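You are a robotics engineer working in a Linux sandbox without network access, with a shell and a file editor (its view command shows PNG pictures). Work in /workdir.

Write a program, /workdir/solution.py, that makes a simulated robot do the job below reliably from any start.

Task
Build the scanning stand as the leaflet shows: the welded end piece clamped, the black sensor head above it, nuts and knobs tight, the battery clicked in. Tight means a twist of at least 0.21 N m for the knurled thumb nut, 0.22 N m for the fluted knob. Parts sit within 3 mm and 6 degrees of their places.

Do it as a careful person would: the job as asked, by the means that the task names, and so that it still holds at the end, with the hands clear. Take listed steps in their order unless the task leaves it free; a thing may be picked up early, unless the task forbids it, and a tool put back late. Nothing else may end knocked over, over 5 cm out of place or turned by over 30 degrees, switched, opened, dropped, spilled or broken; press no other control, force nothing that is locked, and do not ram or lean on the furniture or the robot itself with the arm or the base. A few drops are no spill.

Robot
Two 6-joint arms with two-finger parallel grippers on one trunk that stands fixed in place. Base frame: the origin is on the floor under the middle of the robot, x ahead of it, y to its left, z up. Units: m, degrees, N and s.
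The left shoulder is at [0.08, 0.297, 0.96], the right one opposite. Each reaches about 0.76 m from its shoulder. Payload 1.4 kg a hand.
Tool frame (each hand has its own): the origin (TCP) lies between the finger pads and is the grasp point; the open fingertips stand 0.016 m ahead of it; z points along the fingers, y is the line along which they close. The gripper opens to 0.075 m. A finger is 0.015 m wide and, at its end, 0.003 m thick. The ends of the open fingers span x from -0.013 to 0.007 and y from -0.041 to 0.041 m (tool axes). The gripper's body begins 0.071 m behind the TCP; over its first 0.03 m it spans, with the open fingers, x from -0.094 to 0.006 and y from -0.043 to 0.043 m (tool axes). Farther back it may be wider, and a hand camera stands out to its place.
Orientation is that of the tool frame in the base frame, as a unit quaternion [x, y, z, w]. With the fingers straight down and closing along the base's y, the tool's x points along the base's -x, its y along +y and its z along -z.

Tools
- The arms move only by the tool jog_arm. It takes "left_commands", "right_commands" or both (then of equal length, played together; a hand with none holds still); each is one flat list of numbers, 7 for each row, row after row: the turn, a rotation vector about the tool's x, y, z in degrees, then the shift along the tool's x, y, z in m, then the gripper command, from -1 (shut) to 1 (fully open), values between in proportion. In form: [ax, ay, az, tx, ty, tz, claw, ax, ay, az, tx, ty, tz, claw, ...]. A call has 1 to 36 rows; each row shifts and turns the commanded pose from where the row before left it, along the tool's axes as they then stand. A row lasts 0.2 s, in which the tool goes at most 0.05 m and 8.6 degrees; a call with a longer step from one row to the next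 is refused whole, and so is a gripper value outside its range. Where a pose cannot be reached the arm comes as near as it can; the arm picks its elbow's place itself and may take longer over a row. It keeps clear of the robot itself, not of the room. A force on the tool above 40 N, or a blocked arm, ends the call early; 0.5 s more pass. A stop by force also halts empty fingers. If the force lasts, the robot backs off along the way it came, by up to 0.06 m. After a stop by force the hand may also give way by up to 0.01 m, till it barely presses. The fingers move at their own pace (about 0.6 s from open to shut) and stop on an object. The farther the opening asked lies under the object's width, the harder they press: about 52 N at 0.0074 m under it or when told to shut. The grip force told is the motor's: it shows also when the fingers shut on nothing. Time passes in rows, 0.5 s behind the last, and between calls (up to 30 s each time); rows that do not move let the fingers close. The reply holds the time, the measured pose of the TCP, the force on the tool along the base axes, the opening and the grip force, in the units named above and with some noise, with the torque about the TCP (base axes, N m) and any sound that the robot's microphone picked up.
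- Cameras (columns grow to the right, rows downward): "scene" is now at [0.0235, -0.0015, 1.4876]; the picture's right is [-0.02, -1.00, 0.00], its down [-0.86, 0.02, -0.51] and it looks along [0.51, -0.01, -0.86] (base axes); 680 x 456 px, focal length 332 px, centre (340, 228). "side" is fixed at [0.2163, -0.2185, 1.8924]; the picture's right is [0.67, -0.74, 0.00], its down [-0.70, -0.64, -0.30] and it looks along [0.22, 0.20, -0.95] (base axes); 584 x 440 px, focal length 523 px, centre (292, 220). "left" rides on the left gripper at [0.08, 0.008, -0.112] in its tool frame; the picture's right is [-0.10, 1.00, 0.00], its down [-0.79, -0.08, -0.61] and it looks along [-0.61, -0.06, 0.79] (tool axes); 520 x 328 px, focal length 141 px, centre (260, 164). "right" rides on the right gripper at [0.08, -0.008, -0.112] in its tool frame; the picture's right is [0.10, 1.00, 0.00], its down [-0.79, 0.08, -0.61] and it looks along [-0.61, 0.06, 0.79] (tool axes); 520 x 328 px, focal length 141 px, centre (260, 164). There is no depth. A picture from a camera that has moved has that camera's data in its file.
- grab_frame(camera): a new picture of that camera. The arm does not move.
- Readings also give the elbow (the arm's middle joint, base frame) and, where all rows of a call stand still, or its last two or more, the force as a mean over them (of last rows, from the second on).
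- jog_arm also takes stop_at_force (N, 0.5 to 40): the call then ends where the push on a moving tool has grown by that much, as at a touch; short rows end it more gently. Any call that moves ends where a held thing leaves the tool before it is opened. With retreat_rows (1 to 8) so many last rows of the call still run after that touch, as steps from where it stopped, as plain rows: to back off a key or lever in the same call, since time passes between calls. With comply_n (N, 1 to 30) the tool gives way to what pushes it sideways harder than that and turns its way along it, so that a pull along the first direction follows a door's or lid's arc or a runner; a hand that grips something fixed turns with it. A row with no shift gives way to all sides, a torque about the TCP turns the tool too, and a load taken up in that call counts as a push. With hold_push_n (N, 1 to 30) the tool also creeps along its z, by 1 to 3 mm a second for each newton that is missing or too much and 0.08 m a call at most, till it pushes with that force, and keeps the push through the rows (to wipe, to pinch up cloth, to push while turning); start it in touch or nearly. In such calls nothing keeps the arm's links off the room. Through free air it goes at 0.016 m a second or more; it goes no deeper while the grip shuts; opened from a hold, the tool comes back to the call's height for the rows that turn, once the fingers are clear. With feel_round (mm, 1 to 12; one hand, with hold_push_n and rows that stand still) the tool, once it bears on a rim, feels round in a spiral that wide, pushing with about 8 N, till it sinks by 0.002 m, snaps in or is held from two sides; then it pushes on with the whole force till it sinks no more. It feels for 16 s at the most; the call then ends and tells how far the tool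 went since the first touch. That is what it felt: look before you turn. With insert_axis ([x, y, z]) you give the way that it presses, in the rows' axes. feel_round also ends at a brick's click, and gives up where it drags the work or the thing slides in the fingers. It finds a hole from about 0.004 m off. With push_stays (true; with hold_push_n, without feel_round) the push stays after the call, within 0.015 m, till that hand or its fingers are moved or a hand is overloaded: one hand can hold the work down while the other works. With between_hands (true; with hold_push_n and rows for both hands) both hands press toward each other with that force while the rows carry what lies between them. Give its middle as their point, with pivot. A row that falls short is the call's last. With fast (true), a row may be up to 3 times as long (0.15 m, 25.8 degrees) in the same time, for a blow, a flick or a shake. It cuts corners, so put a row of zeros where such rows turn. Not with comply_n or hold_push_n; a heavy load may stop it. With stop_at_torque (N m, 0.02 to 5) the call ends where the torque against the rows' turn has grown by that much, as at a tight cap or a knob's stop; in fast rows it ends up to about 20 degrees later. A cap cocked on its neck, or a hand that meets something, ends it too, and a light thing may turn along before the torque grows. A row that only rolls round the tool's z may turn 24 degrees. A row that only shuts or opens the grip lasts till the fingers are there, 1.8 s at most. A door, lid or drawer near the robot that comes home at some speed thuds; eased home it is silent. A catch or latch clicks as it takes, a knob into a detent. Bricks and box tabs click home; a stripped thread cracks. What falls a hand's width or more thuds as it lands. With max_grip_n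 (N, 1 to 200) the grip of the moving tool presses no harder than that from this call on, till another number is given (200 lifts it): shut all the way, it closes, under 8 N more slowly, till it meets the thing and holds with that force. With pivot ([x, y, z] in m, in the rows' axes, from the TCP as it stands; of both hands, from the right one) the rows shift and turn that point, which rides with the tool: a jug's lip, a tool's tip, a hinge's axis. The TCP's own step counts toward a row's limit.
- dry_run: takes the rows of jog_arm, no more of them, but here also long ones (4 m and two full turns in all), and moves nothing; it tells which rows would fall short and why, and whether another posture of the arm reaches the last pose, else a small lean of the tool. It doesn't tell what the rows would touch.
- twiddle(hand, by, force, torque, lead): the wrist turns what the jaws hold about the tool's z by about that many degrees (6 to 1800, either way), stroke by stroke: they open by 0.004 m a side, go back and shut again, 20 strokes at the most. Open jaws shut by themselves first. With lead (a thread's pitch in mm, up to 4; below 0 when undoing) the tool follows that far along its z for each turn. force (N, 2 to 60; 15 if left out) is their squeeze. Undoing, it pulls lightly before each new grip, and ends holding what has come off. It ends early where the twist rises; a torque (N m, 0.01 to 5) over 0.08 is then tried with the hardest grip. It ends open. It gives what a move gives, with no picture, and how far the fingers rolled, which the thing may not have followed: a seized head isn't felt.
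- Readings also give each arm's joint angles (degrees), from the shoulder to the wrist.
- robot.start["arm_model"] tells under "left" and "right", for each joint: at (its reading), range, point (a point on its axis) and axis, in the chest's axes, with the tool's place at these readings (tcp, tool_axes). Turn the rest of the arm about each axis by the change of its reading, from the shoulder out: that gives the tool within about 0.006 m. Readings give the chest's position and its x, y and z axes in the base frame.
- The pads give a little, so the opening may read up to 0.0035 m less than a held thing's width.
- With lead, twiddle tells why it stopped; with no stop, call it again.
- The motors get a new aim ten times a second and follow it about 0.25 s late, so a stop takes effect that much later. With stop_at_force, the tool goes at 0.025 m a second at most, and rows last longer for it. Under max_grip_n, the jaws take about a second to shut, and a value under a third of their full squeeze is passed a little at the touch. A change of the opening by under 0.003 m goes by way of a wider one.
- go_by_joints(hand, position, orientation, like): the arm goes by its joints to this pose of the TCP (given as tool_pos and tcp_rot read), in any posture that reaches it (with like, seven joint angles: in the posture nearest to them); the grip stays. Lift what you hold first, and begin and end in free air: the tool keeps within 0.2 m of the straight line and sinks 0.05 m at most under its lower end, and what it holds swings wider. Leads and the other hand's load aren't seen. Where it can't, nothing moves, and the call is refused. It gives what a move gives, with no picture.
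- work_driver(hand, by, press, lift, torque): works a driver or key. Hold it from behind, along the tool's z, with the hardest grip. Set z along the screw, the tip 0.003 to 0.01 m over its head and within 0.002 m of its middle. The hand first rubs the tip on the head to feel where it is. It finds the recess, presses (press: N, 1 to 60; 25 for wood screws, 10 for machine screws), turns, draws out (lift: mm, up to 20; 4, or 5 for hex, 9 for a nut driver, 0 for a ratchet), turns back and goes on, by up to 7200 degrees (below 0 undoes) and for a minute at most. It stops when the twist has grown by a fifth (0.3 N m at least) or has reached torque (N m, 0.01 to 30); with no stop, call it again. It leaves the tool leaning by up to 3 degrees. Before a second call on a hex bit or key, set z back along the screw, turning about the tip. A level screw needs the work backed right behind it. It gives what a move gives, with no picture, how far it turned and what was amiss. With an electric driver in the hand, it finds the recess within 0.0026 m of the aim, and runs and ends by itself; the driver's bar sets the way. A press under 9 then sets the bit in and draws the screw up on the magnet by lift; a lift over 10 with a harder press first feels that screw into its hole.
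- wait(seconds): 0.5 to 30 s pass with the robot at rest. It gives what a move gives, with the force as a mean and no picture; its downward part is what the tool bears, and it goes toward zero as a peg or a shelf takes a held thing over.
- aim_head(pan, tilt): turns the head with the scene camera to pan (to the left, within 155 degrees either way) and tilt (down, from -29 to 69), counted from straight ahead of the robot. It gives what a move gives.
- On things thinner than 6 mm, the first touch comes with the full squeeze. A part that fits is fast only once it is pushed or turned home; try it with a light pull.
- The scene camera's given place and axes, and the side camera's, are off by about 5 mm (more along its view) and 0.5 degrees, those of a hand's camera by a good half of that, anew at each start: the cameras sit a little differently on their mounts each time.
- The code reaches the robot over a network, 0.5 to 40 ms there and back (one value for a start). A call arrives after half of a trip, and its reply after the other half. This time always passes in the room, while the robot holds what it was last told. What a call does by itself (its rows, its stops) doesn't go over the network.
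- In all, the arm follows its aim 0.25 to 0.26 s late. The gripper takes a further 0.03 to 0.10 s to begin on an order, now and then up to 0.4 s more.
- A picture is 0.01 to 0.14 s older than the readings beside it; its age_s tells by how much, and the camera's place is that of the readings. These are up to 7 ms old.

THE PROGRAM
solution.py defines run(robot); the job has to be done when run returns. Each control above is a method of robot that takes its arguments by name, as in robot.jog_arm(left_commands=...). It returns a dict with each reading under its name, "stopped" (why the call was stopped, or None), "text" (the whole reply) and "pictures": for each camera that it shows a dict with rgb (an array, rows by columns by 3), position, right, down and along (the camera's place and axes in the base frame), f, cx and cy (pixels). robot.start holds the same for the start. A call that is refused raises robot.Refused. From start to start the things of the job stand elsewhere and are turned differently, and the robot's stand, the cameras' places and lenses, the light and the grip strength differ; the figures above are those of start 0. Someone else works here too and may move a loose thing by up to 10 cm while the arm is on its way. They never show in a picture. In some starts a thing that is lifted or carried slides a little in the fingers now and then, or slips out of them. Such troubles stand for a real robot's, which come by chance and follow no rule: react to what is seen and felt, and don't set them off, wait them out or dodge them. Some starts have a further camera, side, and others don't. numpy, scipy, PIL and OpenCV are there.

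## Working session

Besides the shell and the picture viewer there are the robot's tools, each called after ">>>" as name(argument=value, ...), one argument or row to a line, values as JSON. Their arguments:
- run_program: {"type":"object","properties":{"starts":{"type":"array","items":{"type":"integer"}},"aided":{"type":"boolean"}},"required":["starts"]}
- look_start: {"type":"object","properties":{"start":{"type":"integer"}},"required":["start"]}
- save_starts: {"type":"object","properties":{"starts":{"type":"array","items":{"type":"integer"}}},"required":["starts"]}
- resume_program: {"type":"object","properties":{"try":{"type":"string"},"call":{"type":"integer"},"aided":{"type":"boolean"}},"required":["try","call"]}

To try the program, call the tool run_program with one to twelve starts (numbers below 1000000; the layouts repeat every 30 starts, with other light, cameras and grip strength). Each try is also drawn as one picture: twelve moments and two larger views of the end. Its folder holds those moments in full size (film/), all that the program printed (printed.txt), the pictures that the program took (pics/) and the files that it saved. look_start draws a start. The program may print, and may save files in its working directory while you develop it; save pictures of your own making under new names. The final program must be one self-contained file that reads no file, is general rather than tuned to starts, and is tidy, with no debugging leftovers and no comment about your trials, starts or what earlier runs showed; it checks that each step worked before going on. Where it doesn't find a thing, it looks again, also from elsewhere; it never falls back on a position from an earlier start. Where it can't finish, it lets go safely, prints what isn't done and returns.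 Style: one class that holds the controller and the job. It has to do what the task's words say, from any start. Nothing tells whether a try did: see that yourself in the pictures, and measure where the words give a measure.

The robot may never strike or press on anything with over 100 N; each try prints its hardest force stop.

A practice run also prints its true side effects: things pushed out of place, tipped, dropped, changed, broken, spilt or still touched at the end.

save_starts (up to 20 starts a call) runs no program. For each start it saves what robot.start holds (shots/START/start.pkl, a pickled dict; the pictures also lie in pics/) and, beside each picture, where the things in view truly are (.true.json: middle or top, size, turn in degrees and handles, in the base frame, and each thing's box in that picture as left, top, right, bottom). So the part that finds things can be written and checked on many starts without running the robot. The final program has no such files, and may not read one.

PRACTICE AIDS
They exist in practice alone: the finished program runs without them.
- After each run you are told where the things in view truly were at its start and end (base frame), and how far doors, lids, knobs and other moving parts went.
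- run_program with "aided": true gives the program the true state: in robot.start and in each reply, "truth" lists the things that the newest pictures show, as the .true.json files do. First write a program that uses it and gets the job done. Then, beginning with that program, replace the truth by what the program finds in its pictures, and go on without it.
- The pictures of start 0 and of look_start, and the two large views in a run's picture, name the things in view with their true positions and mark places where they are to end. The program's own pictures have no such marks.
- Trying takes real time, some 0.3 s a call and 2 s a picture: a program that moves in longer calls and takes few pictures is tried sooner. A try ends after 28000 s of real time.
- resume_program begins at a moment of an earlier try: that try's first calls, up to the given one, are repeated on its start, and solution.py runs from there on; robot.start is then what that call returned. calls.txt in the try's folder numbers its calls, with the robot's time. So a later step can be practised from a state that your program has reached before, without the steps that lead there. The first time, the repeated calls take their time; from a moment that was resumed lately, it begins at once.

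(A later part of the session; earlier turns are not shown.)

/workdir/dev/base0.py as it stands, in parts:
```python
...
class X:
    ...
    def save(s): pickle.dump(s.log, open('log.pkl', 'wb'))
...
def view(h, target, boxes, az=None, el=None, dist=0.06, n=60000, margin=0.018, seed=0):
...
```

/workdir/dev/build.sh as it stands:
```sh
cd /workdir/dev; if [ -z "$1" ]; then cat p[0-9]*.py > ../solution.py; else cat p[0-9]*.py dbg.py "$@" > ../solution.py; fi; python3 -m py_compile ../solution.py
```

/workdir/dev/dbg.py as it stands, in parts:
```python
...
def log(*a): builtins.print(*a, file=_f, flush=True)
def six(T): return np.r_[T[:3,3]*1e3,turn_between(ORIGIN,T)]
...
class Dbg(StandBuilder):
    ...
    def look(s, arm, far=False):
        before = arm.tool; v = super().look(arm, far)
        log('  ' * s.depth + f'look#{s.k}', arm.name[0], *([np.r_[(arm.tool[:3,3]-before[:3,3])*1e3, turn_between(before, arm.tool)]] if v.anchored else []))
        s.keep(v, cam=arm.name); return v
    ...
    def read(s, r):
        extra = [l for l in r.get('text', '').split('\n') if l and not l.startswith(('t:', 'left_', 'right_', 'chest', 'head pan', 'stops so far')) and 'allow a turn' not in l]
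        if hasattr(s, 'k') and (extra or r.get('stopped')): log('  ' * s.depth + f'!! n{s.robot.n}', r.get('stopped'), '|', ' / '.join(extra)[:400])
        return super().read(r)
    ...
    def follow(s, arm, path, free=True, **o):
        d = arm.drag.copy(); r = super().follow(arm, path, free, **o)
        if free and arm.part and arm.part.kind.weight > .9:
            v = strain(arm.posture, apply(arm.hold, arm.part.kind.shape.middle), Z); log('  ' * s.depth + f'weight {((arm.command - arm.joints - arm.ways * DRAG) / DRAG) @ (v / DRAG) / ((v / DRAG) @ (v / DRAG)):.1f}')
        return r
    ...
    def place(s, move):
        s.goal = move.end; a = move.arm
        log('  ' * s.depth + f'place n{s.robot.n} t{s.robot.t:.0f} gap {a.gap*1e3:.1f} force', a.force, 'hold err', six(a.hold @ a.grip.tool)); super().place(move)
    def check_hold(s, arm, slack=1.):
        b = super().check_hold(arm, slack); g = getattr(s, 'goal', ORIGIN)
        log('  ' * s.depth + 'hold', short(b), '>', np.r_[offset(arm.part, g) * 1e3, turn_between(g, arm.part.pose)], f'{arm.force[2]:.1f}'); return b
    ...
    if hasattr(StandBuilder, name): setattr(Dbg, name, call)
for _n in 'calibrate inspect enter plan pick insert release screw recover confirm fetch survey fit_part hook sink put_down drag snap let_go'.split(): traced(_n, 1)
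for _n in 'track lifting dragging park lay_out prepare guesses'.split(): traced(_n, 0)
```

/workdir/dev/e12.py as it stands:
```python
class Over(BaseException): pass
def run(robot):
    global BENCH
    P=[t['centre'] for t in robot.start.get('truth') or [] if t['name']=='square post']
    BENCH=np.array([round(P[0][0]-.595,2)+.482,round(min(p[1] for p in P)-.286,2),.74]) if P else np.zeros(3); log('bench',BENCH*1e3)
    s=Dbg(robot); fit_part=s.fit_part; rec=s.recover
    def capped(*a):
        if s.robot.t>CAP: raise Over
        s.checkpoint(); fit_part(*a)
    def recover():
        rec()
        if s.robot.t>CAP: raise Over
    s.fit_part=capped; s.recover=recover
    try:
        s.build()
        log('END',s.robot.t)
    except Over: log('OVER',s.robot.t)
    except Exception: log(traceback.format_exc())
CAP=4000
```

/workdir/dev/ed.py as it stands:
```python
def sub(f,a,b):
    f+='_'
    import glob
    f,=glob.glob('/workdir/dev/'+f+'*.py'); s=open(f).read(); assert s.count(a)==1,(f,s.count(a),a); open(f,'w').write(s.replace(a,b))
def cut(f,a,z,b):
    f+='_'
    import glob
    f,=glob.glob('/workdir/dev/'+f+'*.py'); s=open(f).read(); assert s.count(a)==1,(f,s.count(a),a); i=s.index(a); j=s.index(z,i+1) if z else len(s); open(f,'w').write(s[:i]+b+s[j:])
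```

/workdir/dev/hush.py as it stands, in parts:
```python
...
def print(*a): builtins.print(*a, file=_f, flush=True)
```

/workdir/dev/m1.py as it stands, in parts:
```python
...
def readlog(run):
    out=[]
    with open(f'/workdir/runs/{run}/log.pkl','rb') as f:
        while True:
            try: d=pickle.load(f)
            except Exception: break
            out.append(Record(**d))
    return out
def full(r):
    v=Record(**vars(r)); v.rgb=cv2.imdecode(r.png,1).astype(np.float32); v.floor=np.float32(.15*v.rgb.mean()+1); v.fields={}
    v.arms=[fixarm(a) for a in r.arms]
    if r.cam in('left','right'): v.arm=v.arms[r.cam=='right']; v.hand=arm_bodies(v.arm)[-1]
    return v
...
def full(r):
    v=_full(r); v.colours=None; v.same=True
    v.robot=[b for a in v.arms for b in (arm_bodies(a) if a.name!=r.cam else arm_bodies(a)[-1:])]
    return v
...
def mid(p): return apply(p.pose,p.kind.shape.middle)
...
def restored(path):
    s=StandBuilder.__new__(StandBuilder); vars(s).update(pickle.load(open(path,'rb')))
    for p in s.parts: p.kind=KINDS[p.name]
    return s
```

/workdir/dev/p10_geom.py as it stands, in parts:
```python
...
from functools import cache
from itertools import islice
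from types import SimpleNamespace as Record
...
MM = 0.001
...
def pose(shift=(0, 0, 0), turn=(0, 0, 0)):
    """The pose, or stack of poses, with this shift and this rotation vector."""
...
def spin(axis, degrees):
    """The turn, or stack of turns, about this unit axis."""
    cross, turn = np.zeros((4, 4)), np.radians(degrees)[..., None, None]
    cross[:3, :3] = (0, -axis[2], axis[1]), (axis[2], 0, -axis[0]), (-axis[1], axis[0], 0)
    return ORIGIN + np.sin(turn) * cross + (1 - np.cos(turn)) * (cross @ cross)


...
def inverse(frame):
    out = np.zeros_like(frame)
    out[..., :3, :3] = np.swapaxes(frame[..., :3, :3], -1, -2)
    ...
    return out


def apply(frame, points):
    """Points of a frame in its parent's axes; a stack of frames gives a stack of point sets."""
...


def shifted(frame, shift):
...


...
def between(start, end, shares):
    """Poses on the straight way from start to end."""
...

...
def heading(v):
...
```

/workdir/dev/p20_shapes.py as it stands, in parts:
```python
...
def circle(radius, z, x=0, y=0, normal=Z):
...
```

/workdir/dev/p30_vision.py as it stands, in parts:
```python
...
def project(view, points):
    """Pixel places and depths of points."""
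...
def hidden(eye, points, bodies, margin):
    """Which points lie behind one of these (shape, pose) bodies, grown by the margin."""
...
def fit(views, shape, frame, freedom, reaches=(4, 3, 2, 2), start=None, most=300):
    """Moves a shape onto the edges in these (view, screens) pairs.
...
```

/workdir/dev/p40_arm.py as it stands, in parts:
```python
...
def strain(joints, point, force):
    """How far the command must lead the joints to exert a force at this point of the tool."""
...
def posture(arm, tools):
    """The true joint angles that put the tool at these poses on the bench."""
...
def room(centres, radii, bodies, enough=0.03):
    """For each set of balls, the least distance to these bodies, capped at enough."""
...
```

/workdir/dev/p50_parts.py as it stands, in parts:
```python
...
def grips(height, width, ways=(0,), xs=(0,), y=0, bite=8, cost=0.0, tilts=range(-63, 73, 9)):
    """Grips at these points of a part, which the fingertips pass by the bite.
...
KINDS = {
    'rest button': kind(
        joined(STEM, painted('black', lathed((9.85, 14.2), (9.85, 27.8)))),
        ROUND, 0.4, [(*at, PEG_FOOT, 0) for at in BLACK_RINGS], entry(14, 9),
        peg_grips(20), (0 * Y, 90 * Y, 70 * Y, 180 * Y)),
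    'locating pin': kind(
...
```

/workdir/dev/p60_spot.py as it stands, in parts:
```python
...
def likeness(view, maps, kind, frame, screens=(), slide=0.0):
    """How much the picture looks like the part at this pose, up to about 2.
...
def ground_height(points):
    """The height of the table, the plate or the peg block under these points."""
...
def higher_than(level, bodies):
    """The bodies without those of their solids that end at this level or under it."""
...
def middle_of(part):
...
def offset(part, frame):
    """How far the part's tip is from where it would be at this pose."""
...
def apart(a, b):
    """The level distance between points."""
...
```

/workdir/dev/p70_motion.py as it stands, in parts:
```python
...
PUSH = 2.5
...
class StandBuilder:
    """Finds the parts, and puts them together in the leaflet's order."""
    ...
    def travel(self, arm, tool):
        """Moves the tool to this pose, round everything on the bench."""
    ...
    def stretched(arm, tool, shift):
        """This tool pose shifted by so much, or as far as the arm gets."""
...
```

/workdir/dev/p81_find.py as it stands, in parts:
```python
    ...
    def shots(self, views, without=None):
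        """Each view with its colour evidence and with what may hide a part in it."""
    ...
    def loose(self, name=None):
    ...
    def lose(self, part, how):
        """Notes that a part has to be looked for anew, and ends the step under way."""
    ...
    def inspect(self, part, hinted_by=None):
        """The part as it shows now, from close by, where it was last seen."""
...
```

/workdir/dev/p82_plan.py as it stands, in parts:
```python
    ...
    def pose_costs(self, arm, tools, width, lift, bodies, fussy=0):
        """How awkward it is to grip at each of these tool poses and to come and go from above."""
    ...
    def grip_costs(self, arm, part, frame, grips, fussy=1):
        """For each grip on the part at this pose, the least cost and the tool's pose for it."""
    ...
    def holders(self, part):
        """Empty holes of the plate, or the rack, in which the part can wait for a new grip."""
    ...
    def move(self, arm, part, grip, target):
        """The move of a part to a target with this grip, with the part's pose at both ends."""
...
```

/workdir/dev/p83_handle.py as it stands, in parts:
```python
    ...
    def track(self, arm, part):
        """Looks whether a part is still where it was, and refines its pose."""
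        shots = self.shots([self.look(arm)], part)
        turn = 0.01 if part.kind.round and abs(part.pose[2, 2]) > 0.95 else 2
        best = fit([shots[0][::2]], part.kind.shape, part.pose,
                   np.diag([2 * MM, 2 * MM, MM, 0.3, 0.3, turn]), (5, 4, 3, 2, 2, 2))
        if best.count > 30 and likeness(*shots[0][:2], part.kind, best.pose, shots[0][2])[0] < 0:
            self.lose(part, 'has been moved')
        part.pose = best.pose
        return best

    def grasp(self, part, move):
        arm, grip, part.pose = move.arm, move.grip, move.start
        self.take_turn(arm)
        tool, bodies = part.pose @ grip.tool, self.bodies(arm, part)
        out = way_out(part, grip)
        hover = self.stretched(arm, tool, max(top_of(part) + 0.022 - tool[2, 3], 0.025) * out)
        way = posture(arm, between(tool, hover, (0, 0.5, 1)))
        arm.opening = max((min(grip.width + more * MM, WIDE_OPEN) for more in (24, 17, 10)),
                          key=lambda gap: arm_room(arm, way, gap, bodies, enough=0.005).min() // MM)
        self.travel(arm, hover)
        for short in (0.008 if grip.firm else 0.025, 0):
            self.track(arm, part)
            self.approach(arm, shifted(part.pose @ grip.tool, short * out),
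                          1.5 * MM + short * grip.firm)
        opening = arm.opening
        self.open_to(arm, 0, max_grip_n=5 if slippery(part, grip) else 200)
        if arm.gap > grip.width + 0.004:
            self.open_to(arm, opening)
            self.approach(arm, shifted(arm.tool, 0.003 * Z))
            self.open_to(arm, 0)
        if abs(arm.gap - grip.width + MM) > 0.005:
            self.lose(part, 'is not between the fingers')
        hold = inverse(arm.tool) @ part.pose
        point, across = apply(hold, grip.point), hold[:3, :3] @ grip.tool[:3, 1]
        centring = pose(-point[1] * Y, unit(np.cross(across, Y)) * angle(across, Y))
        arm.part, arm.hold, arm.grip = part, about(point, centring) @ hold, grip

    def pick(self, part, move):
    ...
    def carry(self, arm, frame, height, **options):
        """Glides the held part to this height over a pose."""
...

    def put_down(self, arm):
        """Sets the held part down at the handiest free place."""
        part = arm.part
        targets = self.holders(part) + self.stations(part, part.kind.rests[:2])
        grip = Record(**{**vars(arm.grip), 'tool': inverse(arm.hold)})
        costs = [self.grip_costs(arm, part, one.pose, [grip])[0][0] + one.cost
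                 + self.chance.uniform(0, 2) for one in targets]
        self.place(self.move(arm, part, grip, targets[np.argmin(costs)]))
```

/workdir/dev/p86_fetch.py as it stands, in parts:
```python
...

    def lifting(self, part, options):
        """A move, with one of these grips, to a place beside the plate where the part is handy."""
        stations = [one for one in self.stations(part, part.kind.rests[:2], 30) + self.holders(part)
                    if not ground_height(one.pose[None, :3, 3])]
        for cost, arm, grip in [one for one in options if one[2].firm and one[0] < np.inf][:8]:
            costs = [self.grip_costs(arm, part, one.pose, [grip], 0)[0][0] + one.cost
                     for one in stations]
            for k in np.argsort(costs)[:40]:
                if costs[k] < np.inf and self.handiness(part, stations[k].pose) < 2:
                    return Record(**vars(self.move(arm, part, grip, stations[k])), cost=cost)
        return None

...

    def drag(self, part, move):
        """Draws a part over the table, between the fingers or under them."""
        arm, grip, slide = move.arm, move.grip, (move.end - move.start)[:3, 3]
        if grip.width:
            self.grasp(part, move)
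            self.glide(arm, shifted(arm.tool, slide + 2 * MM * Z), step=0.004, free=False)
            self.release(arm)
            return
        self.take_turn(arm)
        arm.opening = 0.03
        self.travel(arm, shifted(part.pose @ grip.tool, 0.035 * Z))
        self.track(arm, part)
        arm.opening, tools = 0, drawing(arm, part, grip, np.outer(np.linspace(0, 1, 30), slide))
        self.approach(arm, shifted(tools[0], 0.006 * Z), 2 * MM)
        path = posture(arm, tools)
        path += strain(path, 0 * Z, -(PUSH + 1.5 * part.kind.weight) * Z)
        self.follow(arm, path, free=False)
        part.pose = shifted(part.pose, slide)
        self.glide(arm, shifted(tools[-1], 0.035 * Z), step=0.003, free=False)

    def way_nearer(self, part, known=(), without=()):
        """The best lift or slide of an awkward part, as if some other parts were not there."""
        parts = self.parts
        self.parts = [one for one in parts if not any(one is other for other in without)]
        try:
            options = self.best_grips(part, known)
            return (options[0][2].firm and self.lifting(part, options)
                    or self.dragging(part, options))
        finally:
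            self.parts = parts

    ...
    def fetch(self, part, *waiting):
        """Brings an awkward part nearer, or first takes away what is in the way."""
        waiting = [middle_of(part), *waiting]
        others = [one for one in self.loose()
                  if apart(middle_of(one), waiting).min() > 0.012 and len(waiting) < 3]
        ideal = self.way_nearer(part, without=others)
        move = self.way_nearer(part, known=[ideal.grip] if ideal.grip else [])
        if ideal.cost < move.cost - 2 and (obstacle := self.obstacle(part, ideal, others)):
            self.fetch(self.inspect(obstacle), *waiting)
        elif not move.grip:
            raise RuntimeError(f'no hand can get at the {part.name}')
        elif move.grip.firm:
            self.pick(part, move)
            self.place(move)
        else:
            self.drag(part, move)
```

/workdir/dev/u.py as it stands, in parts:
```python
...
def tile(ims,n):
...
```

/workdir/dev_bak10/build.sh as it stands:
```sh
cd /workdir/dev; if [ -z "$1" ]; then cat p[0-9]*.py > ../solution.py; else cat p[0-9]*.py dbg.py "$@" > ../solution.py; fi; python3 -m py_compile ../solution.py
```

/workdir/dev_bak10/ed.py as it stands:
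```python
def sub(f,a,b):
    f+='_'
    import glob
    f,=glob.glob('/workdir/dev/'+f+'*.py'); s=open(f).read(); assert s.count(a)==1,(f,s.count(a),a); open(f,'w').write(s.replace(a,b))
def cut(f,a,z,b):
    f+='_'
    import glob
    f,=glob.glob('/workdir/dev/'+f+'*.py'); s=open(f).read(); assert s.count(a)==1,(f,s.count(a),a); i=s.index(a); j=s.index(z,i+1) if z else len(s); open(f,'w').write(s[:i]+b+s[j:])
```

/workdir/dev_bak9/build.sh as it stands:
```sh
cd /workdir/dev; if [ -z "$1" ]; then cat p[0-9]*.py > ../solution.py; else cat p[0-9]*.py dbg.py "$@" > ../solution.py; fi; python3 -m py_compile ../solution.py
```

```bash
cd /workdir/dev; head -22 p10_geom.py; cat res.sh; cat > /tmp/e.py <<'E'
from ed import *
sub('p83','''    def put_down(self, arm):
        """Sets the held part down at the handiest free place."""
        part = arm.part
        targets = self.holders(part) + self.stations(part, part.kind.rests[:2])
''','''    def put_down(self, arm, targets=None):
        """Sets the held part down at the handiest of these places, or of all free ones."""
        part = arm.part
        targets = targets or self.holders(part) + self.stations(part, part.kind.rests[:2])
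''')
sub('p86','''    def lifting(self, part, options):
        """A move, with one of these grips, to a place beside the plate where the part is handy."""
        stations = [one for one in self.stations(part, part.kind.rests[:2], 30) + self.holders(part)
                    if not ground_height(one.pose[None, :3, 3])]
''','''    def sidings(self, part):
        """Places beside the plate where the part can wait for its turn."""
        return [one for one in self.stations(part, part.kind.rests[:2], 30) + self.holders(part)
                if not ground_height(one.pose[None, :3, 3])]

    def lifting(self, part, options):
        """A move, with one of these grips, to a place beside the plate where the part is handy."""
        stations = self.sidings(part)
''')
sub('p86','''    def way_nearer(self''','''    def raking(self, part, post):
        """The best way to set a post's foot down just beyond a part, and the stroke from there."""
        middle, points = middle_of(part) * (1, 1, 0), apply(part.pose, part.kind.shape.marks)
        arm = min(self.arms, key=lambda one: apart(one.foot[:3, 3], middle))
        kind, bodies = post.kind, self.bodies(arm, post, alone=True)
        others = higher_than(0, [body for body in bodies if body[1] is not part.pose])
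        holds = kind.twins @ np.array([grip.tool for grip in kind.grips])[:, None]
        taking, tools = self.grip_costs(arm, post, post.pose, kind.grips, 0.5)
        choices = [Record(cost=np.inf)]
        for turn, lean in product(heading(middle - arm.foot[:3, 3]) + np.arange(-45, 46, 15),
                                  (35, 45, 55)):
            out = spin(Z, turn)[:3, 0]
            beyond = ((points - middle) @ (out + np.tan(np.radians(lean)) * Z)).max() + 0.008
            frame = pose(middle + beyond * out, turn * Z) @ spin(Y, -lean) @ pose(0.011 * X)
            slides = pose(np.outer(np.linspace(0, -0.065, 4), out))
            if room(apply(slides, np.r_[points, apply(frame, kind.shape.marks)]), 0,
                    others)[1:].min() < 0.003:
                continue
            costs = self.pose_costs(arm, ((slides @ frame)[:, None, None] @ holds).reshape(-1, 4, 4),
                                    kind.grips[0].width, 0.03, bodies)
            costs = costs.reshape(4, *holds.shape[:2]).max(0) + taking[:, None] + lean / 10
            grip, twin = np.unravel_index(costs.argmin(), costs.shape)
            choices.append(Record(arm=arm, grip=kind.grips[grip], cost=costs.min(),
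                                  start=tools[grip] @ inverse(kind.grips[grip].tool),
                                  end=frame @ kind.twins[twin], stroke=slides[-1, :3, 3]))
        return min(choices, key=lambda one: one.cost)

    def rake(self, part):
        """Draws a part that no finger reaches nearer with a post, and stands the post aside."""
        posts = [one for one in self.loose('square post')
                 if one is not part and self.raking(part, one).cost < np.inf]
        post = posts and self.inspect(posts[0])
        if not post or (move := self.raking(part, post)).cost == np.inf:
            raise RuntimeError(f'no hand can get at the {part.name}')
        arm, behind = move.arm, inverse(part.pose) @ move.end
        self.pick(post, move)
        self.check_hold(arm)
        self.travel(arm, self.stretched(arm, move.end @ inverse(arm.hold), 0.03 * Z))
        self.check_hold(arm)
        self.track(arm, part)
        for share, height in ((0, 0), (1, 0), (0.9, 0.04)):
            self.carry(arm, shifted(part.pose @ behind, share * move.stroke), height, free=False)
        part.pose = shifted(part.pose, 0.8 * move.stroke)
        self.put_down(arm, self.sidings(post))

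    def way_nearer(self''')
sub('p86','''            raise RuntimeError(f'no hand can get at the {part.name}')
        elif move.grip.firm''','''            self.rake(part)
        elif move.grip.firm''')
sub('p10','import islice','import islice, product')
E
PYTHONPATH=. python3 /tmp/e.py
sed -i "s/put_down drag snap let_go'/put_down drag snap let_go rake'/; s/'track lifting dragging/'track raking lifting dragging/" dbg.py
cat > an75.py <<'E'
exec(open('m1.py').read())
np.set_printoptions(precision=1)
for f in sys.argv[1:]:
    s=restored('/workdir/runs/'+f); s.lost={}; a=s.arms[0]
    p=max(s.loose('knurled thumb nut'),key=lambda p:mid(p)[0]); P=p.pose
    for d in ((0,0,0),(30,0,0),(60,0,0),(0,60,0),(0,-60,0),(20,150,0)):
      p.pose=shifted(P,np.array(d)*MM)
      for post in s.loose('square post'):
        t=time.time(); m=s.raking(p,post); print(d,np.int32(mid(post)[1]*1e3),round(m.cost,1),*((six(m.end),six(m.grip.tool),posture(a,m.end@m.grip.tool)) if m.cost<99 else ()),round(time.time()-t,1))
E
PYTHONPATH=.:$PYTHONPATH python3 an75.py 041_start105/state405.pkl
```

```text
"""Builds the scanning stand with two arms, guided by the head and hand cameras.

Poses are 4 x 4 matrices in metres, shapes are written in millimetres, angles in degrees.
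"""
from contextlib import suppress
from functools import cache
from itertools import islice
from types import SimpleNamespace as Record

import cv2
import numpy as np
from scipy.sparse.csgraph import dijkstra
from scipy.spatial import ConvexHull
from scipy.spatial.transform import Rotation

MM = 0.001
X, Y, Z = np.eye(3)
ORIGIN = np.eye(4)
SIDES = (1, -1)


# ------------------------------------------------------------------ poses
# res.sh RUN CALL NSTEPS [SECONDS]: dev build that resumes a checkpoint and does the next steps
cd /workdir/dev
python3 - "$@" <<'P'
import sys,base64,zlib,u,numpy as np
run,n,k=sys.argv[1:4]; s=int(run.split('start')[1]); cap=(sys.argv+[900])[4]
P=[t for t in u.truth(s%30) if t['name']=='square post']; B=[round(P[0]['centre'][0]-.595,2)+.482,round(min(p['centre'][1] for p in P)-.286,2),.74]
open('e14.py','w').write(f'''class Over(BaseException): pass
BENCH=np.array({B})
def run(robot):
    import base64,zlib
    open('state{n}.pkl','wb').write(zlib.decompress(base64.b64decode({base64.b64encode(zlib.compress(open(f"/workdir/runs/{run}/state{n}.pkl","rb").read()))!r})))
    s=Dbg(robot); s.restore('state{n}.pkl'); t0=robot.start['t']; fit_part=s.fit_part
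    def capped(*a):
        if s.robot.t>t0+{cap}: raise Over
        s.checkpoint(); fit_part(*a)
    steps=[(n,i) for n in KINDS for i in range(len(KINDS[n].seats)) if not any((p.name,p.seat)==(n,i) for p in s.parts)][:{k}]
    try:
        for st in steps:
            if not s.persist(capped,*st,tries=6): break
        log('END',s.robot.t)
    except Over: log('OVER',s.robot.t)
    except Exception: log(traceback.format_exc())
''')
P
sh build.sh e14.py
(0, 0, 0) 349 7.1 [293.5 269.6   6.3  -8.5 -34.3 -26.8] [ -0.7   0.0 134.3   0.0 135.0   0.0] [  11.9   80.8  -52.8 -104.3  -39.5   -8.4] 0.3
(0, 0, 0) 285 3.9 [296.2 301.3   6.3   5.3 -34.7  16.7] [ -0.7   0.0 134.3   0.0 135.0   0.0] [  -2.5   69.9  -29.4 -119.3   18.8    3.8] 0.2
(30, 0, 0) 349 inf 0.2
(30, 0, 0) 285 5.4 [328.5 290.6   6.3   0.7 -35.0   2.1] [ -0.7   0.0 134.3   0.0 135.0   0.0] [   2.4   77.8  -45.5 -111.6   -0.9    0.1] 0.2
(60, 0, 0) 349 inf 0.1
(60, 0, 0) 285 inf 0.1
(0, 60, 0) 349 4.0 [298.0 343.2   6.3  -2.4 -34.9  -7.7] [ -0.7   0.0 134.3   0.0 135.0   0.0] [  12.1   72.0  -33.7 -116.9  -20.4   -3.7] 0.2
(0, 60, 0) 285 inf 0.2
(0, -60, 0) 349 inf 0.0
(0, -60, 0) 285 inf 0.0
(20, 150, 0) 349 inf 0.2
(20, 150, 0) 285 inf 0.2
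```

```bash
cd /workdir/dev; cat > /tmp/e.py <<'E'
from ed import *
sub('p86','''        posts = [one for one in self.loose('square post')
                 if one is not part and self.raking(part, one).cost < np.inf]
        post = posts and self.inspect(posts[0])
        if not post or (move := self.raking(part, post)).cost == np.inf:
            raise RuntimeError(f'no hand can get at the {part.name}')
        arm, behind = move.arm, inverse(part.pose) @ move.end
''','''        move = min((self.raking(part, one) for one in self.loose('square post') if one is not part),
                   key=lambda one: one.cost, default=Record(cost=np.inf))
        if move.cost < np.inf:
            move = self.raking(part, self.inspect(move.post))
        if move.cost == np.inf:
            raise RuntimeError(f'no hand can get at the {part.name}')
        arm, post, behind = move.arm, move.post, inverse(part.pose) @ move.end
''')
sub('p86','''            choices.append(Record(arm=arm, grip=kind.grips[grip], cost=costs.min(),''','''            choices.append(Record(arm=arm, post=post, grip=kind.grips[grip], cost=costs.min(),''')
sub('p86','''            costs = self.pose_costs(arm, ((slides @ frame)[:, None, None] @ holds).reshape(-1, 4, 4),
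                                    kind.grips[0].width, 0.03, bodies)
''','''            hands = (slides @ frame)[:, None, None] @ holds
            costs = self.pose_costs(arm, hands.reshape(-1, 4, 4), kind.grips[0].width, 0.03, bodies)
''')
sub('p86','costs.reshape(4, *holds.shape[:2]).max(0)','costs.reshape(hands.shape[:3]).max(0)')
E
PYTHONPATH=. python3 /tmp/e.py; python3 - <<'E'
import re
s=open('dbg.py').read()
print('before' in s)
E
PYTHONPATH=.:$PYTHONPATH sh res.sh 041_start105 405 1 500
```

```text
True
```

>>> resume_program(
  try="041_start105",
  call=405,
  aided=true,
)

```text
start 105: the program ran to its end; ended at 990 s after 194 calls; force stops 0; side effects: none; picture: runs/045_start105/film.png
truly, at the start (base frame, m): rest button middle [0.326, 0.326, 0.754], turned 126.0 degrees; rest button middle [0.558, 0.325, 0.754], turned 104.0 degrees; rest button middle [0.385, 0.254, 0.754], turned -154.0 degrees; locating pin middle [0.594, 0.321, 0.761], turned 87.0 degrees; locating pin middle [0.507, 0.308, 0.761], turned -53.0 degrees; reference target middle [0.364, 0.492, 0.768], turned 17.0 degrees; reference target middle [0.489, 0.259, 0.768], turned -21.0 degrees; welded end piece middle [0.394, -0.247, 0.761], turned -178.0 degrees; strap clamp middle [0.465, 0.378, 0.756], turned -29.0 degrees; strap clamp middle [0.555, 0.388, 0.753], turned -96.0 degrees; square post middle [0.645, 0.4, 0.83], turned -90.0 degrees; square post middle [0.645, 0.336, 0.83], turned -90.0 degrees; sensor bridge middle [0.376, 0.05, 0.762], turned -90.0 degrees; black sensor head middle [0.442, -0.397, 0.78], turned -24.0 degrees; knurled thumb nut middle [0.542, 0.537, 0.748], turned 25.0 degrees; knurled thumb nut middle [0.79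, 0.339, 0.748], turned 29.0 degrees
truly, at the end (base frame, m): rest button middle [0.505, 0.05, 0.762], turned -174.0 degrees; rest button middle [0.559, 0.1, 0.762], turned 34.0 degrees; rest button middle [0.559, 0.0, 0.762], turned -92.0 degrees; locating pin middle [0.505, 0.1, 0.768], turned -168.0 degrees; locating pin middle [0.505, 0.0, 0.768], turned 174.0 degrees; reference target middle [0.364, 0.492, 0.768], turned 17.0 degrees; reference target middle [0.489, 0.259, 0.768], turned -21.0 degrees; welded end piece middle [0.532, 0.05, 0.797], turned -89.0 degrees; strap clamp middle [0.532, -0.032, 0.776], turned -90.0 degrees; strap clamp middle [0.532, 0.131, 0.776], turned 90.0 degrees; square post middle [0.465, 0.52, 0.826], turned -67.0 degrees; square post middle [0.584, 0.274, 0.826], turned -46.0 degrees; sensor bridge middle [0.376, 0.05, 0.762], turned -90.0 degrees; black sensor head middle [0.442, -0.397, 0.78], turned -24.0 degrees; knurled thumb nut middle [0.542, 0.537, 0.748], turned 25.0 degrees; knurled thumb nut middle [0.769, 0.332, 0.748], turned 36.0 degrees
Mishap: the knurled thumb nut has been moved.
Mishap: the knurled thumb nut has been moved.
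Mishap: the knurled thumb nut has been moved.
Mishap: the knurled thumb nut has been moved.
Mishap: the knurled thumb nut has been moved.
Mishap: the knurled thumb nut has been moved.
```

```bash
cd /workdir; cp clean_042.py solution.py; grep -v "^ *b \[" runs/045_start105/out.txt | grep -v "scene#\|guesses\|inspect ->" | cut -c1-200 | head -62 | grep -v "look#1[0-9]\|look#[0-3] "
```

```text
CHECKPOINT 406 real 258 cpu 1
fit_part n406 t607 knurled thumb nut 0
  inspect n406 t607 knurled thumb nut
    measured knurled thumb nut [256.9 289.9   1.2   0.2   0.5  -1.9] 2.9 true-mine [ 1.0 -0.9 -1.2] yaw 29.0
  plan n412 t618 knurled thumb nut target[  0.0 -84.0  56.5   0.0   0.0   0.0] seat 0
  fetch n412 t618 knurled thumb nut
    dragging -> R
    dragging -> R
    rake n412 t618 knurled thumb nut
      raking -> R
      raking -> left grip[ -0.7   0.0 134.3   0.0 135.0   0.0] -> [297.2 302.4   6.3   5.3 -34.7  16.8] seat 0 c3.9 q[  -2.3   70.3  -29.8 -119.1   18.6    3.4]
      inspect n412 t618 square post
        measured square post [ 112.9  286.3    3.3    0.1    0.2 -179.9] 1.9 true-mine [ 0.1 -0.0  0.2] yaw -90.0
      raking -> left grip[ -0.7   0.0 134.3   0.0 135.0   0.0] -> [297.2 302.4   6.3   5.3 -34.7  16.8] seat 0 c3.9 q[  -2.3   70.4  -30.0 -119.2   18.7    3.4]
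      pick n418 t628 square post left grip[ -0.7   0.0 134.3   0.0 135.0   0.0] -> [297.2 302.4   6.3   5.3 -34.7  16.8] seat 0 c3.9 q[  -2.3   70.4  -30.0 -119.2   18.7    3.4]
        look#4 l
        track -> found 0.74/245 amt [ 0.2 -0.0  0.5 -0.3  0.2  0.5]
        look#5 l
        track -> found 0.80/218 amt [-0.1 -0.0 -0.3  0.1  0.1  0.3]
        weight 0.3
      look#6 l
      hold found 0.86/224 amt [ 2.3 -0.2 -0.5  0.8 -0.1] > [111.0 206.3  -8.5   0.8   0.6  91.9] -3.8
      weight 1.7
      look#7 l
      hold found 0.98/266 amt [ 0.1  0.0  0.1 -0.7 -0.2] > [300.8 222.2  23.1 -25.5 -34.0 103.4] 0.1
      look#8 l
      track -> found 0.00/0 amt [0.0 0.0 0.0 0.0 0.0 0.0]
      put_down n436 t656 left target[-185.6 -359.3    9.0  -46.7   80.9   46.7] seat None target[-142.3 -370.9    9.0  -69.3   69.3   69.3] seat None target[ -99.1 -359.3    9.0  -90.7   52.4   90.7] 
        place n436 t656 gap 17.1 force [-0.5 -0.2 -3.4] hold err [15.8 -0.1 16.6 -0.3 -0.2 -0.1]
        look#9 l
        hold found 0.91/266 amt [ 0.0 -0.0  0.0 -0.1 -0.0] > [185.6  59.0  42.6  18.2 -29.7 -26.5] -3.4
        weight 1.6
        hold found 0.94/266 amt [-2.2 -0.3 -0.4  0.4 -0.2] > [-6.6  2.8  9.2  0.0  1.6  0.2] -2.7
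        weight 1.8
        release n443 t665 left
  inspect n446 t668 knurled thumb nut
    measured knurled thumb nut [236.2 282.5   1.1  -0.3   0.1  -2.5] 2.9 true-mine [ 0.7 -0.5 -1.1] yaw 36.0
  plan n452 t679 knurled thumb nut target[  0.0 -84.0  56.5   0.0   0.0   0.0] seat 0
  fetch n452 t679 knurled thumb nut
    dragging -> left grip[ -11.4    1.0   32.1 -102.1   79.6  -42.1] -> [201.2 315.3   1.1  -0.3   0.1  -2.5] seat 0 c26.0 q[   8.1   72.5  -25.7 -102.2    2.5   91.6]
    dragging -> R
    inspect n452 t679 square post
      measured square post [ 112.7  349.8    3.5    0.0   -0.3 -179.3] 2.0 true-mine [ 0.3 -0.1 -0.0] yaw -90.0
    fetch n458 t690 square post [236.3 282.5   9.1]
      lifting -> left grip[ -0.7   0.0  99.3   0.0 135.0   0.0] -> [  7.7 252.5   0.0   0.0   0.0   0.0] seat None c0.4 q[ -0.2  31.4  18.8 -94.8  -0.4  -0.2]
      lifting -> left grip[ -0.7   0.0  99.3   0.0 135.0   0.0] -> [-70.4 468.0   0.0   0.0   0.0  22.5] seat None c0.4 q[ 27.9  27.1  25.7 -97.2  -4.2  -4.4]
      pick n458 t690 square post left grip[ -0.7   0.0  99.3   0.0 135.0   0.0] -> [-70.4 468.0   0.0   0.0   0.0  22.5] seat None c0.4 q[ 27.9  27.1  25.7 -97.2  -4.2  -4.4]
        track -> found 0.78/251 amt [ 0.5 -0.2  0.9  0.8  0.2 -0.5]
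        track -> found 0.85/184 amt [-0.4  0.4 -0.2  0.1  0.1 -0.1]
        weight 1.6
      place n467 t710 gap 17.7 force [-1.9 -0.7 -4.8] hold err [-0.8 -0.0 -0.6 -0.0 -0.0 -0.0]
```

```bash
cd /workdir/dev; rm -f ../v/*; grep -B7 -m1 "has been moved" ../runs/045_start105/out.txt | cut -c1-200; grep "raking -> l" ../runs/045_start105/out.txt | sed -n 3,5p | cut -c1-200; K=$(grep -B1 -m1 "has been moved" ../runs/045_start105/out.txt | grep -o "look#[0-9]*" | cut -c6-); cat > /tmp/a.py <<E
exec(open('m1.py').read())
L=readlog('045_start105'); ims=[]
for k in (5,6,8,$K):
    v=full(L[k]); im=v.rgb.astype(np.uint8).copy(); im=cv2.resize(im,None,fx=1.5,fy=1.5)
    for n,F in [(n,F) for n,F,_ in L[k].parts if 'nut' in n or 'post' in n]:
        for p in project(v,apply(F,KINDS[n].shape.marks))[0]: cv2.circle(im,tuple(np.int32(p.clip(-9,2000)*1.5).tolist()),1,(0,255,0),-1)
    ims.append(im[:400,150:650])
u.save('a',u.tile(ims,2))
E
PYTHONPATH=.:$PYTHONPATH python3 /tmp/a.py
```

```text
    inspect -> knurled thumb nut
  plan n483 t735 knurled thumb nut target[  0.0 -84.0  56.5   0.0   0.0   0.0] seat 0
  fetch n483 t735 knurled thumb nut
    dragging -> left grip[-11.1   2.8  32.3 -99.8  84.9 -44.8] -> [202.4 315.0  -0.0   0.2  -0.5   2.6] seat 0 c26.2 q[   8.0   73.1  -26.6 -101.7    2.5   91.7]
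    dragging -> left grip[-11.1   2.8  32.3 -99.8  84.9 -44.8] -> [202.4 315.0  -0.0   0.2  -0.5   2.6] seat 0 c26.2 q[   8.0   73.1  -26.6 -101.7    2.5   91.7]
    drag n483 t735 knurled thumb nut left grip[-11.1   2.8  32.3 -99.8  84.9 -44.8] -> [202.4 315.0  -0.0   0.2  -0.5   2.6] seat 0 c26.2 q[   8.0   73.1  -26.6 -101.7    2.5   91.7]
      look#21 l
      RAISED track LookupError('the knurled thumb nut has been moved') 
```

View /workdir/v/a.png

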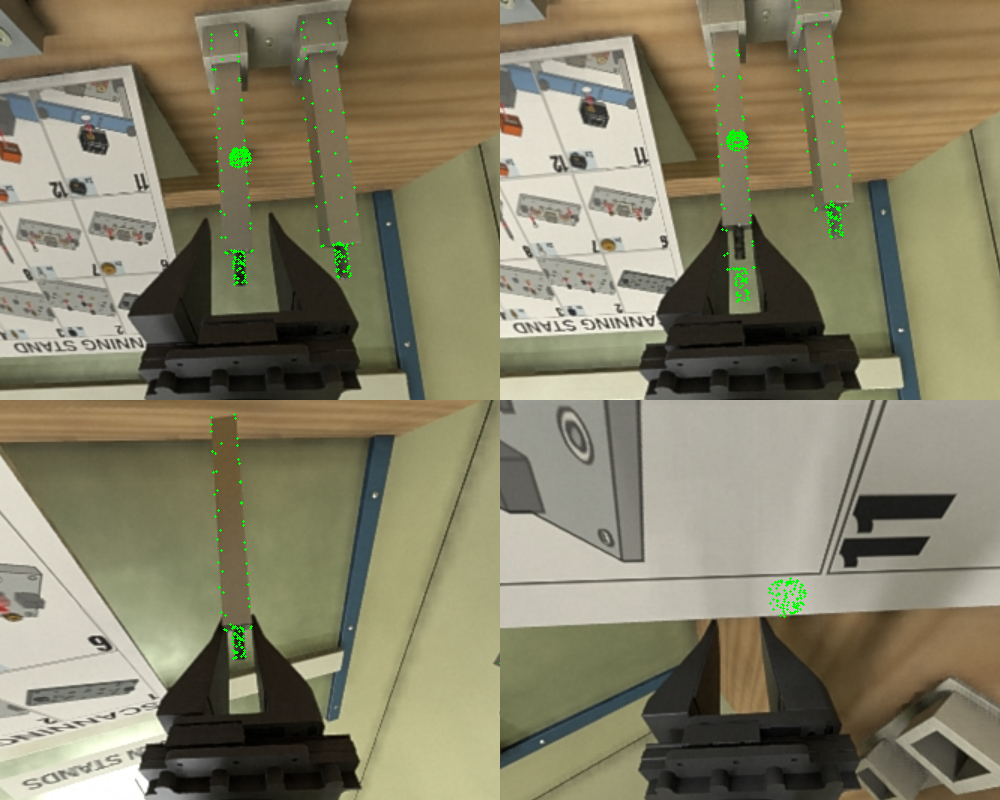

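```bash
cd /workdir/dev; sed -n '/^def hidden/,/^def /p' p30_vision.py | head -26; grep -h -A12 "pick n.*square post" ../runs/04[01]*/out.txt | grep "hold found" | awk '{print}' | head -0; grep -h "place n" ../runs/041*/out.txt | sed 's/.*hold err \[//' | awk '{d=sqrt($1*$1+$3*$3); if(d>4) print}' | head
```

```text
def hidden(eye, points, bodies, margin):
    """Which points lie behind one of these (shape, pose) bodies, grown by the margin."""
    out = np.zeros(len(points), bool)
    for shape, frame in bodies:
        back = inverse(frame)
        starts, end = apply(back, points), apply(back, eye)
        rays = unit(end - starts)
        for one in shape.solids:
            middle, planes, reach = one.middle, one.planes, np.linalg.norm(one.half) + abs(margin)
            along = np.maximum(np.sum((middle - starts) * rays, 1), 0)
            miss = np.linalg.norm(starts + rays * along[:, None] - middle, axis=1)
            near = np.flatnonzero((miss < reach) & ~out)
            if len(near):
                first = starts[near] @ planes[:, :3].T + planes[:, 3] - margin
                fall = first - (planes[:, :3] @ end + planes[:, 3] - margin)
                cut = first / np.where(fall == 0, 1e-12, fall)
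                enter = np.where(fall >= 0, cut, 0).max(1).clip(0, None)
                leave = np.where(fall < 0, cut, 1).min(1).clip(None, 1)
                out[near] = enter < leave
    return out


def facing(edges, eye):
-5.4 -0.0 -0.5  0.0 -0.7 -0.0]
-4.5 -0.0  0.8 -0.0 -0.9  0.0]
 5.6  0.0  0.9 -0.0  0.9  0.0]
 6.2 -0.0  1.0  0.0  1.2 -0.0]
 2.8 -0.0  3.0 -0.0  0.2  0.0]
-4.6  0.0  0.3  0.0 -0.7 -0.0]
-9.3 -0.3 -2.7  0.2  0.6 -0.0]
4.0 0.0 0.2 0.0 0.2 0.0]
 4.2 -0.0  1.1  0.0  0.7 -0.0]
16.3  0.0  4.3 -0.0  2.1  0.0]
```

```bash
cd /workdir/dev; grep -n "self.track\|self.check_hold" p*.py | grep "=\|if \|\.found\|\.amounts"; cat > /tmp/e.py <<'E'
from ed import *
cut('p83','''        shots = self.shots([self.look(arm)], part)
        turn =''','''    def grasp(''','''        (view, maps, screens), = self.shots([self.look(arm)], part)
        turn = 0.01 if part.kind.round and abs(part.pose[2, 2]) > 0.95 else 2
        best = fit([(view, screens)], part.kind.shape, part.pose,
                   np.diag([2 * MM, 2 * MM, MM, 0.3, 0.3, turn]), (5, 4, 3, 2, 2, 2))
        if best.count <= 30 or likeness(view, maps, part.kind, best.pose, screens)[0] >= 0:
            part.pose = best.pose
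        elif not hidden(view.pose[:3, 3], middle_of(part)[None], self.fixtures[3:], 0.012)[0]:
            self.lose(part, 'has been moved')

''')
sub('p86','''        path = posture(arm, tools)
        path += strain(path, 0 * Z, -(PUSH + 1.5 * part.kind.weight) * Z)
        self.follow(arm, path, free=False)
''','''        self.wipe(arm, tools, 0 * Z, PUSH + 1.5 * part.kind.weight)
''')
sub('p86','''    def drag(self, part, move):''','''    def wipe(self, arm, tools, point, force):
        """Moves the tool through these poses while a point of it bears down with this force."""
        path = posture(arm, tools)
        self.follow(arm, path + strain(path, point, -force * Z), free=False)

    def drag(self, part, move):''')
cut('p86','''        arm, post, behind =''','''    def way_nearer(''','''        arm, last = move.arm, shifted(move.end, move.stroke)
        self.pick(move.post, move)
        self.check_hold(arm)
        self.travel(arm, self.stretched(arm, move.end @ inverse(arm.hold), 0.03 * Z))
        self.check_hold(arm)
        self.carry(arm, move.end, 0, free=False)
        self.wipe(arm, between(move.end, last, np.linspace(0, 1, 20)) @ inverse(arm.hold),
                  arm.hold[:3, 3], 1.2)
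        self.carry(arm, shifted(move.end, 0.9 * move.stroke), 0.04, free=False)
        part.pose = shifted(part.pose, 0.7 * move.stroke)
        self.put_down(arm, self.sidings(move.post))

''')
E
PYTHONPATH=. python3 /tmp/e.py; cat >> dbg.py <<'E'
def _track(s, arm, part):
    before = part.pose; StandBuilder.track(s, arm, part); log('  ' * s.depth + 'tracked', offset(part, before) * 1e3)
Dbg.track = _track
E
PYTHONPATH=.:$PYTHONPATH sh res.sh 041_start105 405 1 300
```

```text
(no output)
```

>>> resume_program(
  try="041_start105",
  call=405,
  aided=true,
)

```text
start 105: the program ran to its end; ended at 1043 s after 223 calls; force stops 0; side effects: none; picture: runs/046_start105/film.png
truly, at the start (base frame, m): rest button middle [0.326, 0.326, 0.754], turned 126.0 degrees; rest button middle [0.558, 0.325, 0.754], turned 104.0 degrees; rest button middle [0.385, 0.254, 0.754], turned -154.0 degrees; locating pin middle [0.594, 0.321, 0.761], turned 87.0 degrees; locating pin middle [0.507, 0.308, 0.761], turned -53.0 degrees; reference target middle [0.364, 0.492, 0.768], turned 17.0 degrees; reference target middle [0.489, 0.259, 0.768], turned -21.0 degrees; welded end piece middle [0.394, -0.247, 0.761], turned -178.0 degrees; strap clamp middle [0.465, 0.378, 0.756], turned -29.0 degrees; strap clamp middle [0.555, 0.388, 0.753], turned -96.0 degrees; square post middle [0.645, 0.4, 0.83], turned -90.0 degrees; square post middle [0.645, 0.336, 0.83], turned -90.0 degrees; sensor bridge middle [0.376, 0.05, 0.762], turned -90.0 degrees; black sensor head middle [0.442, -0.397, 0.78], turned -24.0 degrees; knurled thumb nut middle [0.542, 0.537, 0.748], turned 25.0 degrees; knurled thumb nut middle [0.79, 0.339, 0.748], turned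 29.0 degrees
truly, at the end (base frame, m): rest button middle [0.559, 0.0, 0.762], turned -92.0 degrees; locating pin middle [0.505, 0.0, 0.768], turned 174.0 degrees; reference target middle [0.364, 0.492, 0.768], turned 17.0 degrees; reference target middle [0.489, 0.259, 0.768], turned -21.0 degrees; welded end piece middle [0.532, 0.05, 0.797], turned -89.0 degrees; strap clamp middle [0.531, -0.032, 0.775], turned -90.0 degrees; strap clamp middle [0.532, 0.131, 0.776], turned 90.0 degrees; square post middle [0.645, 0.4, 0.83], turned -90.0 degrees; square post middle [0.587, 0.272, 0.826], turned -134.0 degrees; sensor bridge middle [0.376, 0.05, 0.762], turned -90.0 degrees; black sensor head middle [0.442, -0.397, 0.78], turned -24.0 degrees; knurled thumb nut middle [0.542, 0.537, 0.748], turned 25.0 degrees; knurled thumb nut middle [0.532, -0.034, 0.797], turned 35.0 degrees; fluted knob middle [0.607, -0.186, 0.751], turned -3.0 degrees; fluted knob middle [0.544, -0.147, 0.751], turned -75.0 degrees; sensor battery middle [0.527, -0.21, 0.754], turned 21.0 degrees
```

```bash
cd /workdir; cp clean_042.py solution.py; grep "measured\|rake n\|drag n\|place n\|pick n\|twist\|END" runs/046_start105/out.txt | cut -c1-170 | head -20
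```

```text
    measured knurled thumb nut [256.9 289.8   1.5   0.1   0.7   3.1] 2.9 true-mine [ 1.0 -0.8 -1.5] yaw 29.0
    rake n412 t618 knurled thumb nut
        measured square post [ 112.9  286.2    3.5    0.0    0.1 -179.7] 2.0 true-mine [ 0.1 -0.1  0.0] yaw -90.0
      pick n418 t629 square post left grip[ -0.7   0.0 134.3   0.0 135.0   0.0] -> [297.7 302.5   6.3   5.3 -34.7  16.8] seat 0 c3.9 q[  -2.3   70.6  -30.4 -118.9   18.7 
        place n433 t657 gap 17.7 force [-0.6 -0.5 -3.3] hold err [-0.4 -0.1 -0.6 -0.5  0.9  0.2]
    measured knurled thumb nut [207.5 272.4  -1.0  -0.7   0.8 175.7] 2.8 true-mine [-0.4 -0.5  1.0] yaw 36.0
    pick n449 t680 knurled thumb nut left grip[ 13.9   4.1  20.5 153.4  20.7 -76.0] -> [-165.9 -283.4    0.0    0.0    0.0  135.0] seat None c14.0 q[-65.9  63.6 -18.0 -91
    place n460 t704 gap 26.4 force [ 2.2  0.0 -3.2] hold err [-4.6 -0.0 -1.5 -0.0 -0.4  0.0]
    measured knurled thumb nut [-163.1 -284.9    0.3   -0.6   -1.1  180.0] 3.1 true-mine [ 0.2 -0.0 -0.3] yaw 9.0
  pick n478 t734 knurled thumb nut right grip[ -4.5   0.0  17.7   0.0 153.0   0.0] -> [ -0.0 -84.0  56.5   0.0   0.0   0.0] seat 0 c0.0 q[ 31.0  56.6 -29.2 -50.5 -13.2 -2
  place n486 t747 gap 26.7 force [-0.5 -0.4 -2.5] hold err [-0.1 -0.0 -0.5 -0.0  0.1  0.0]
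    twist 0.01
    twist 0.22
    twist 0.14
    twist 0.06
    twist 0.14
    twist 0.17
    twist 0.13
    twist 0.09
    twist 0.09
```

```bash
cd /workdir/dev; sh build.sh e12.py
```

```text
(no output)
```

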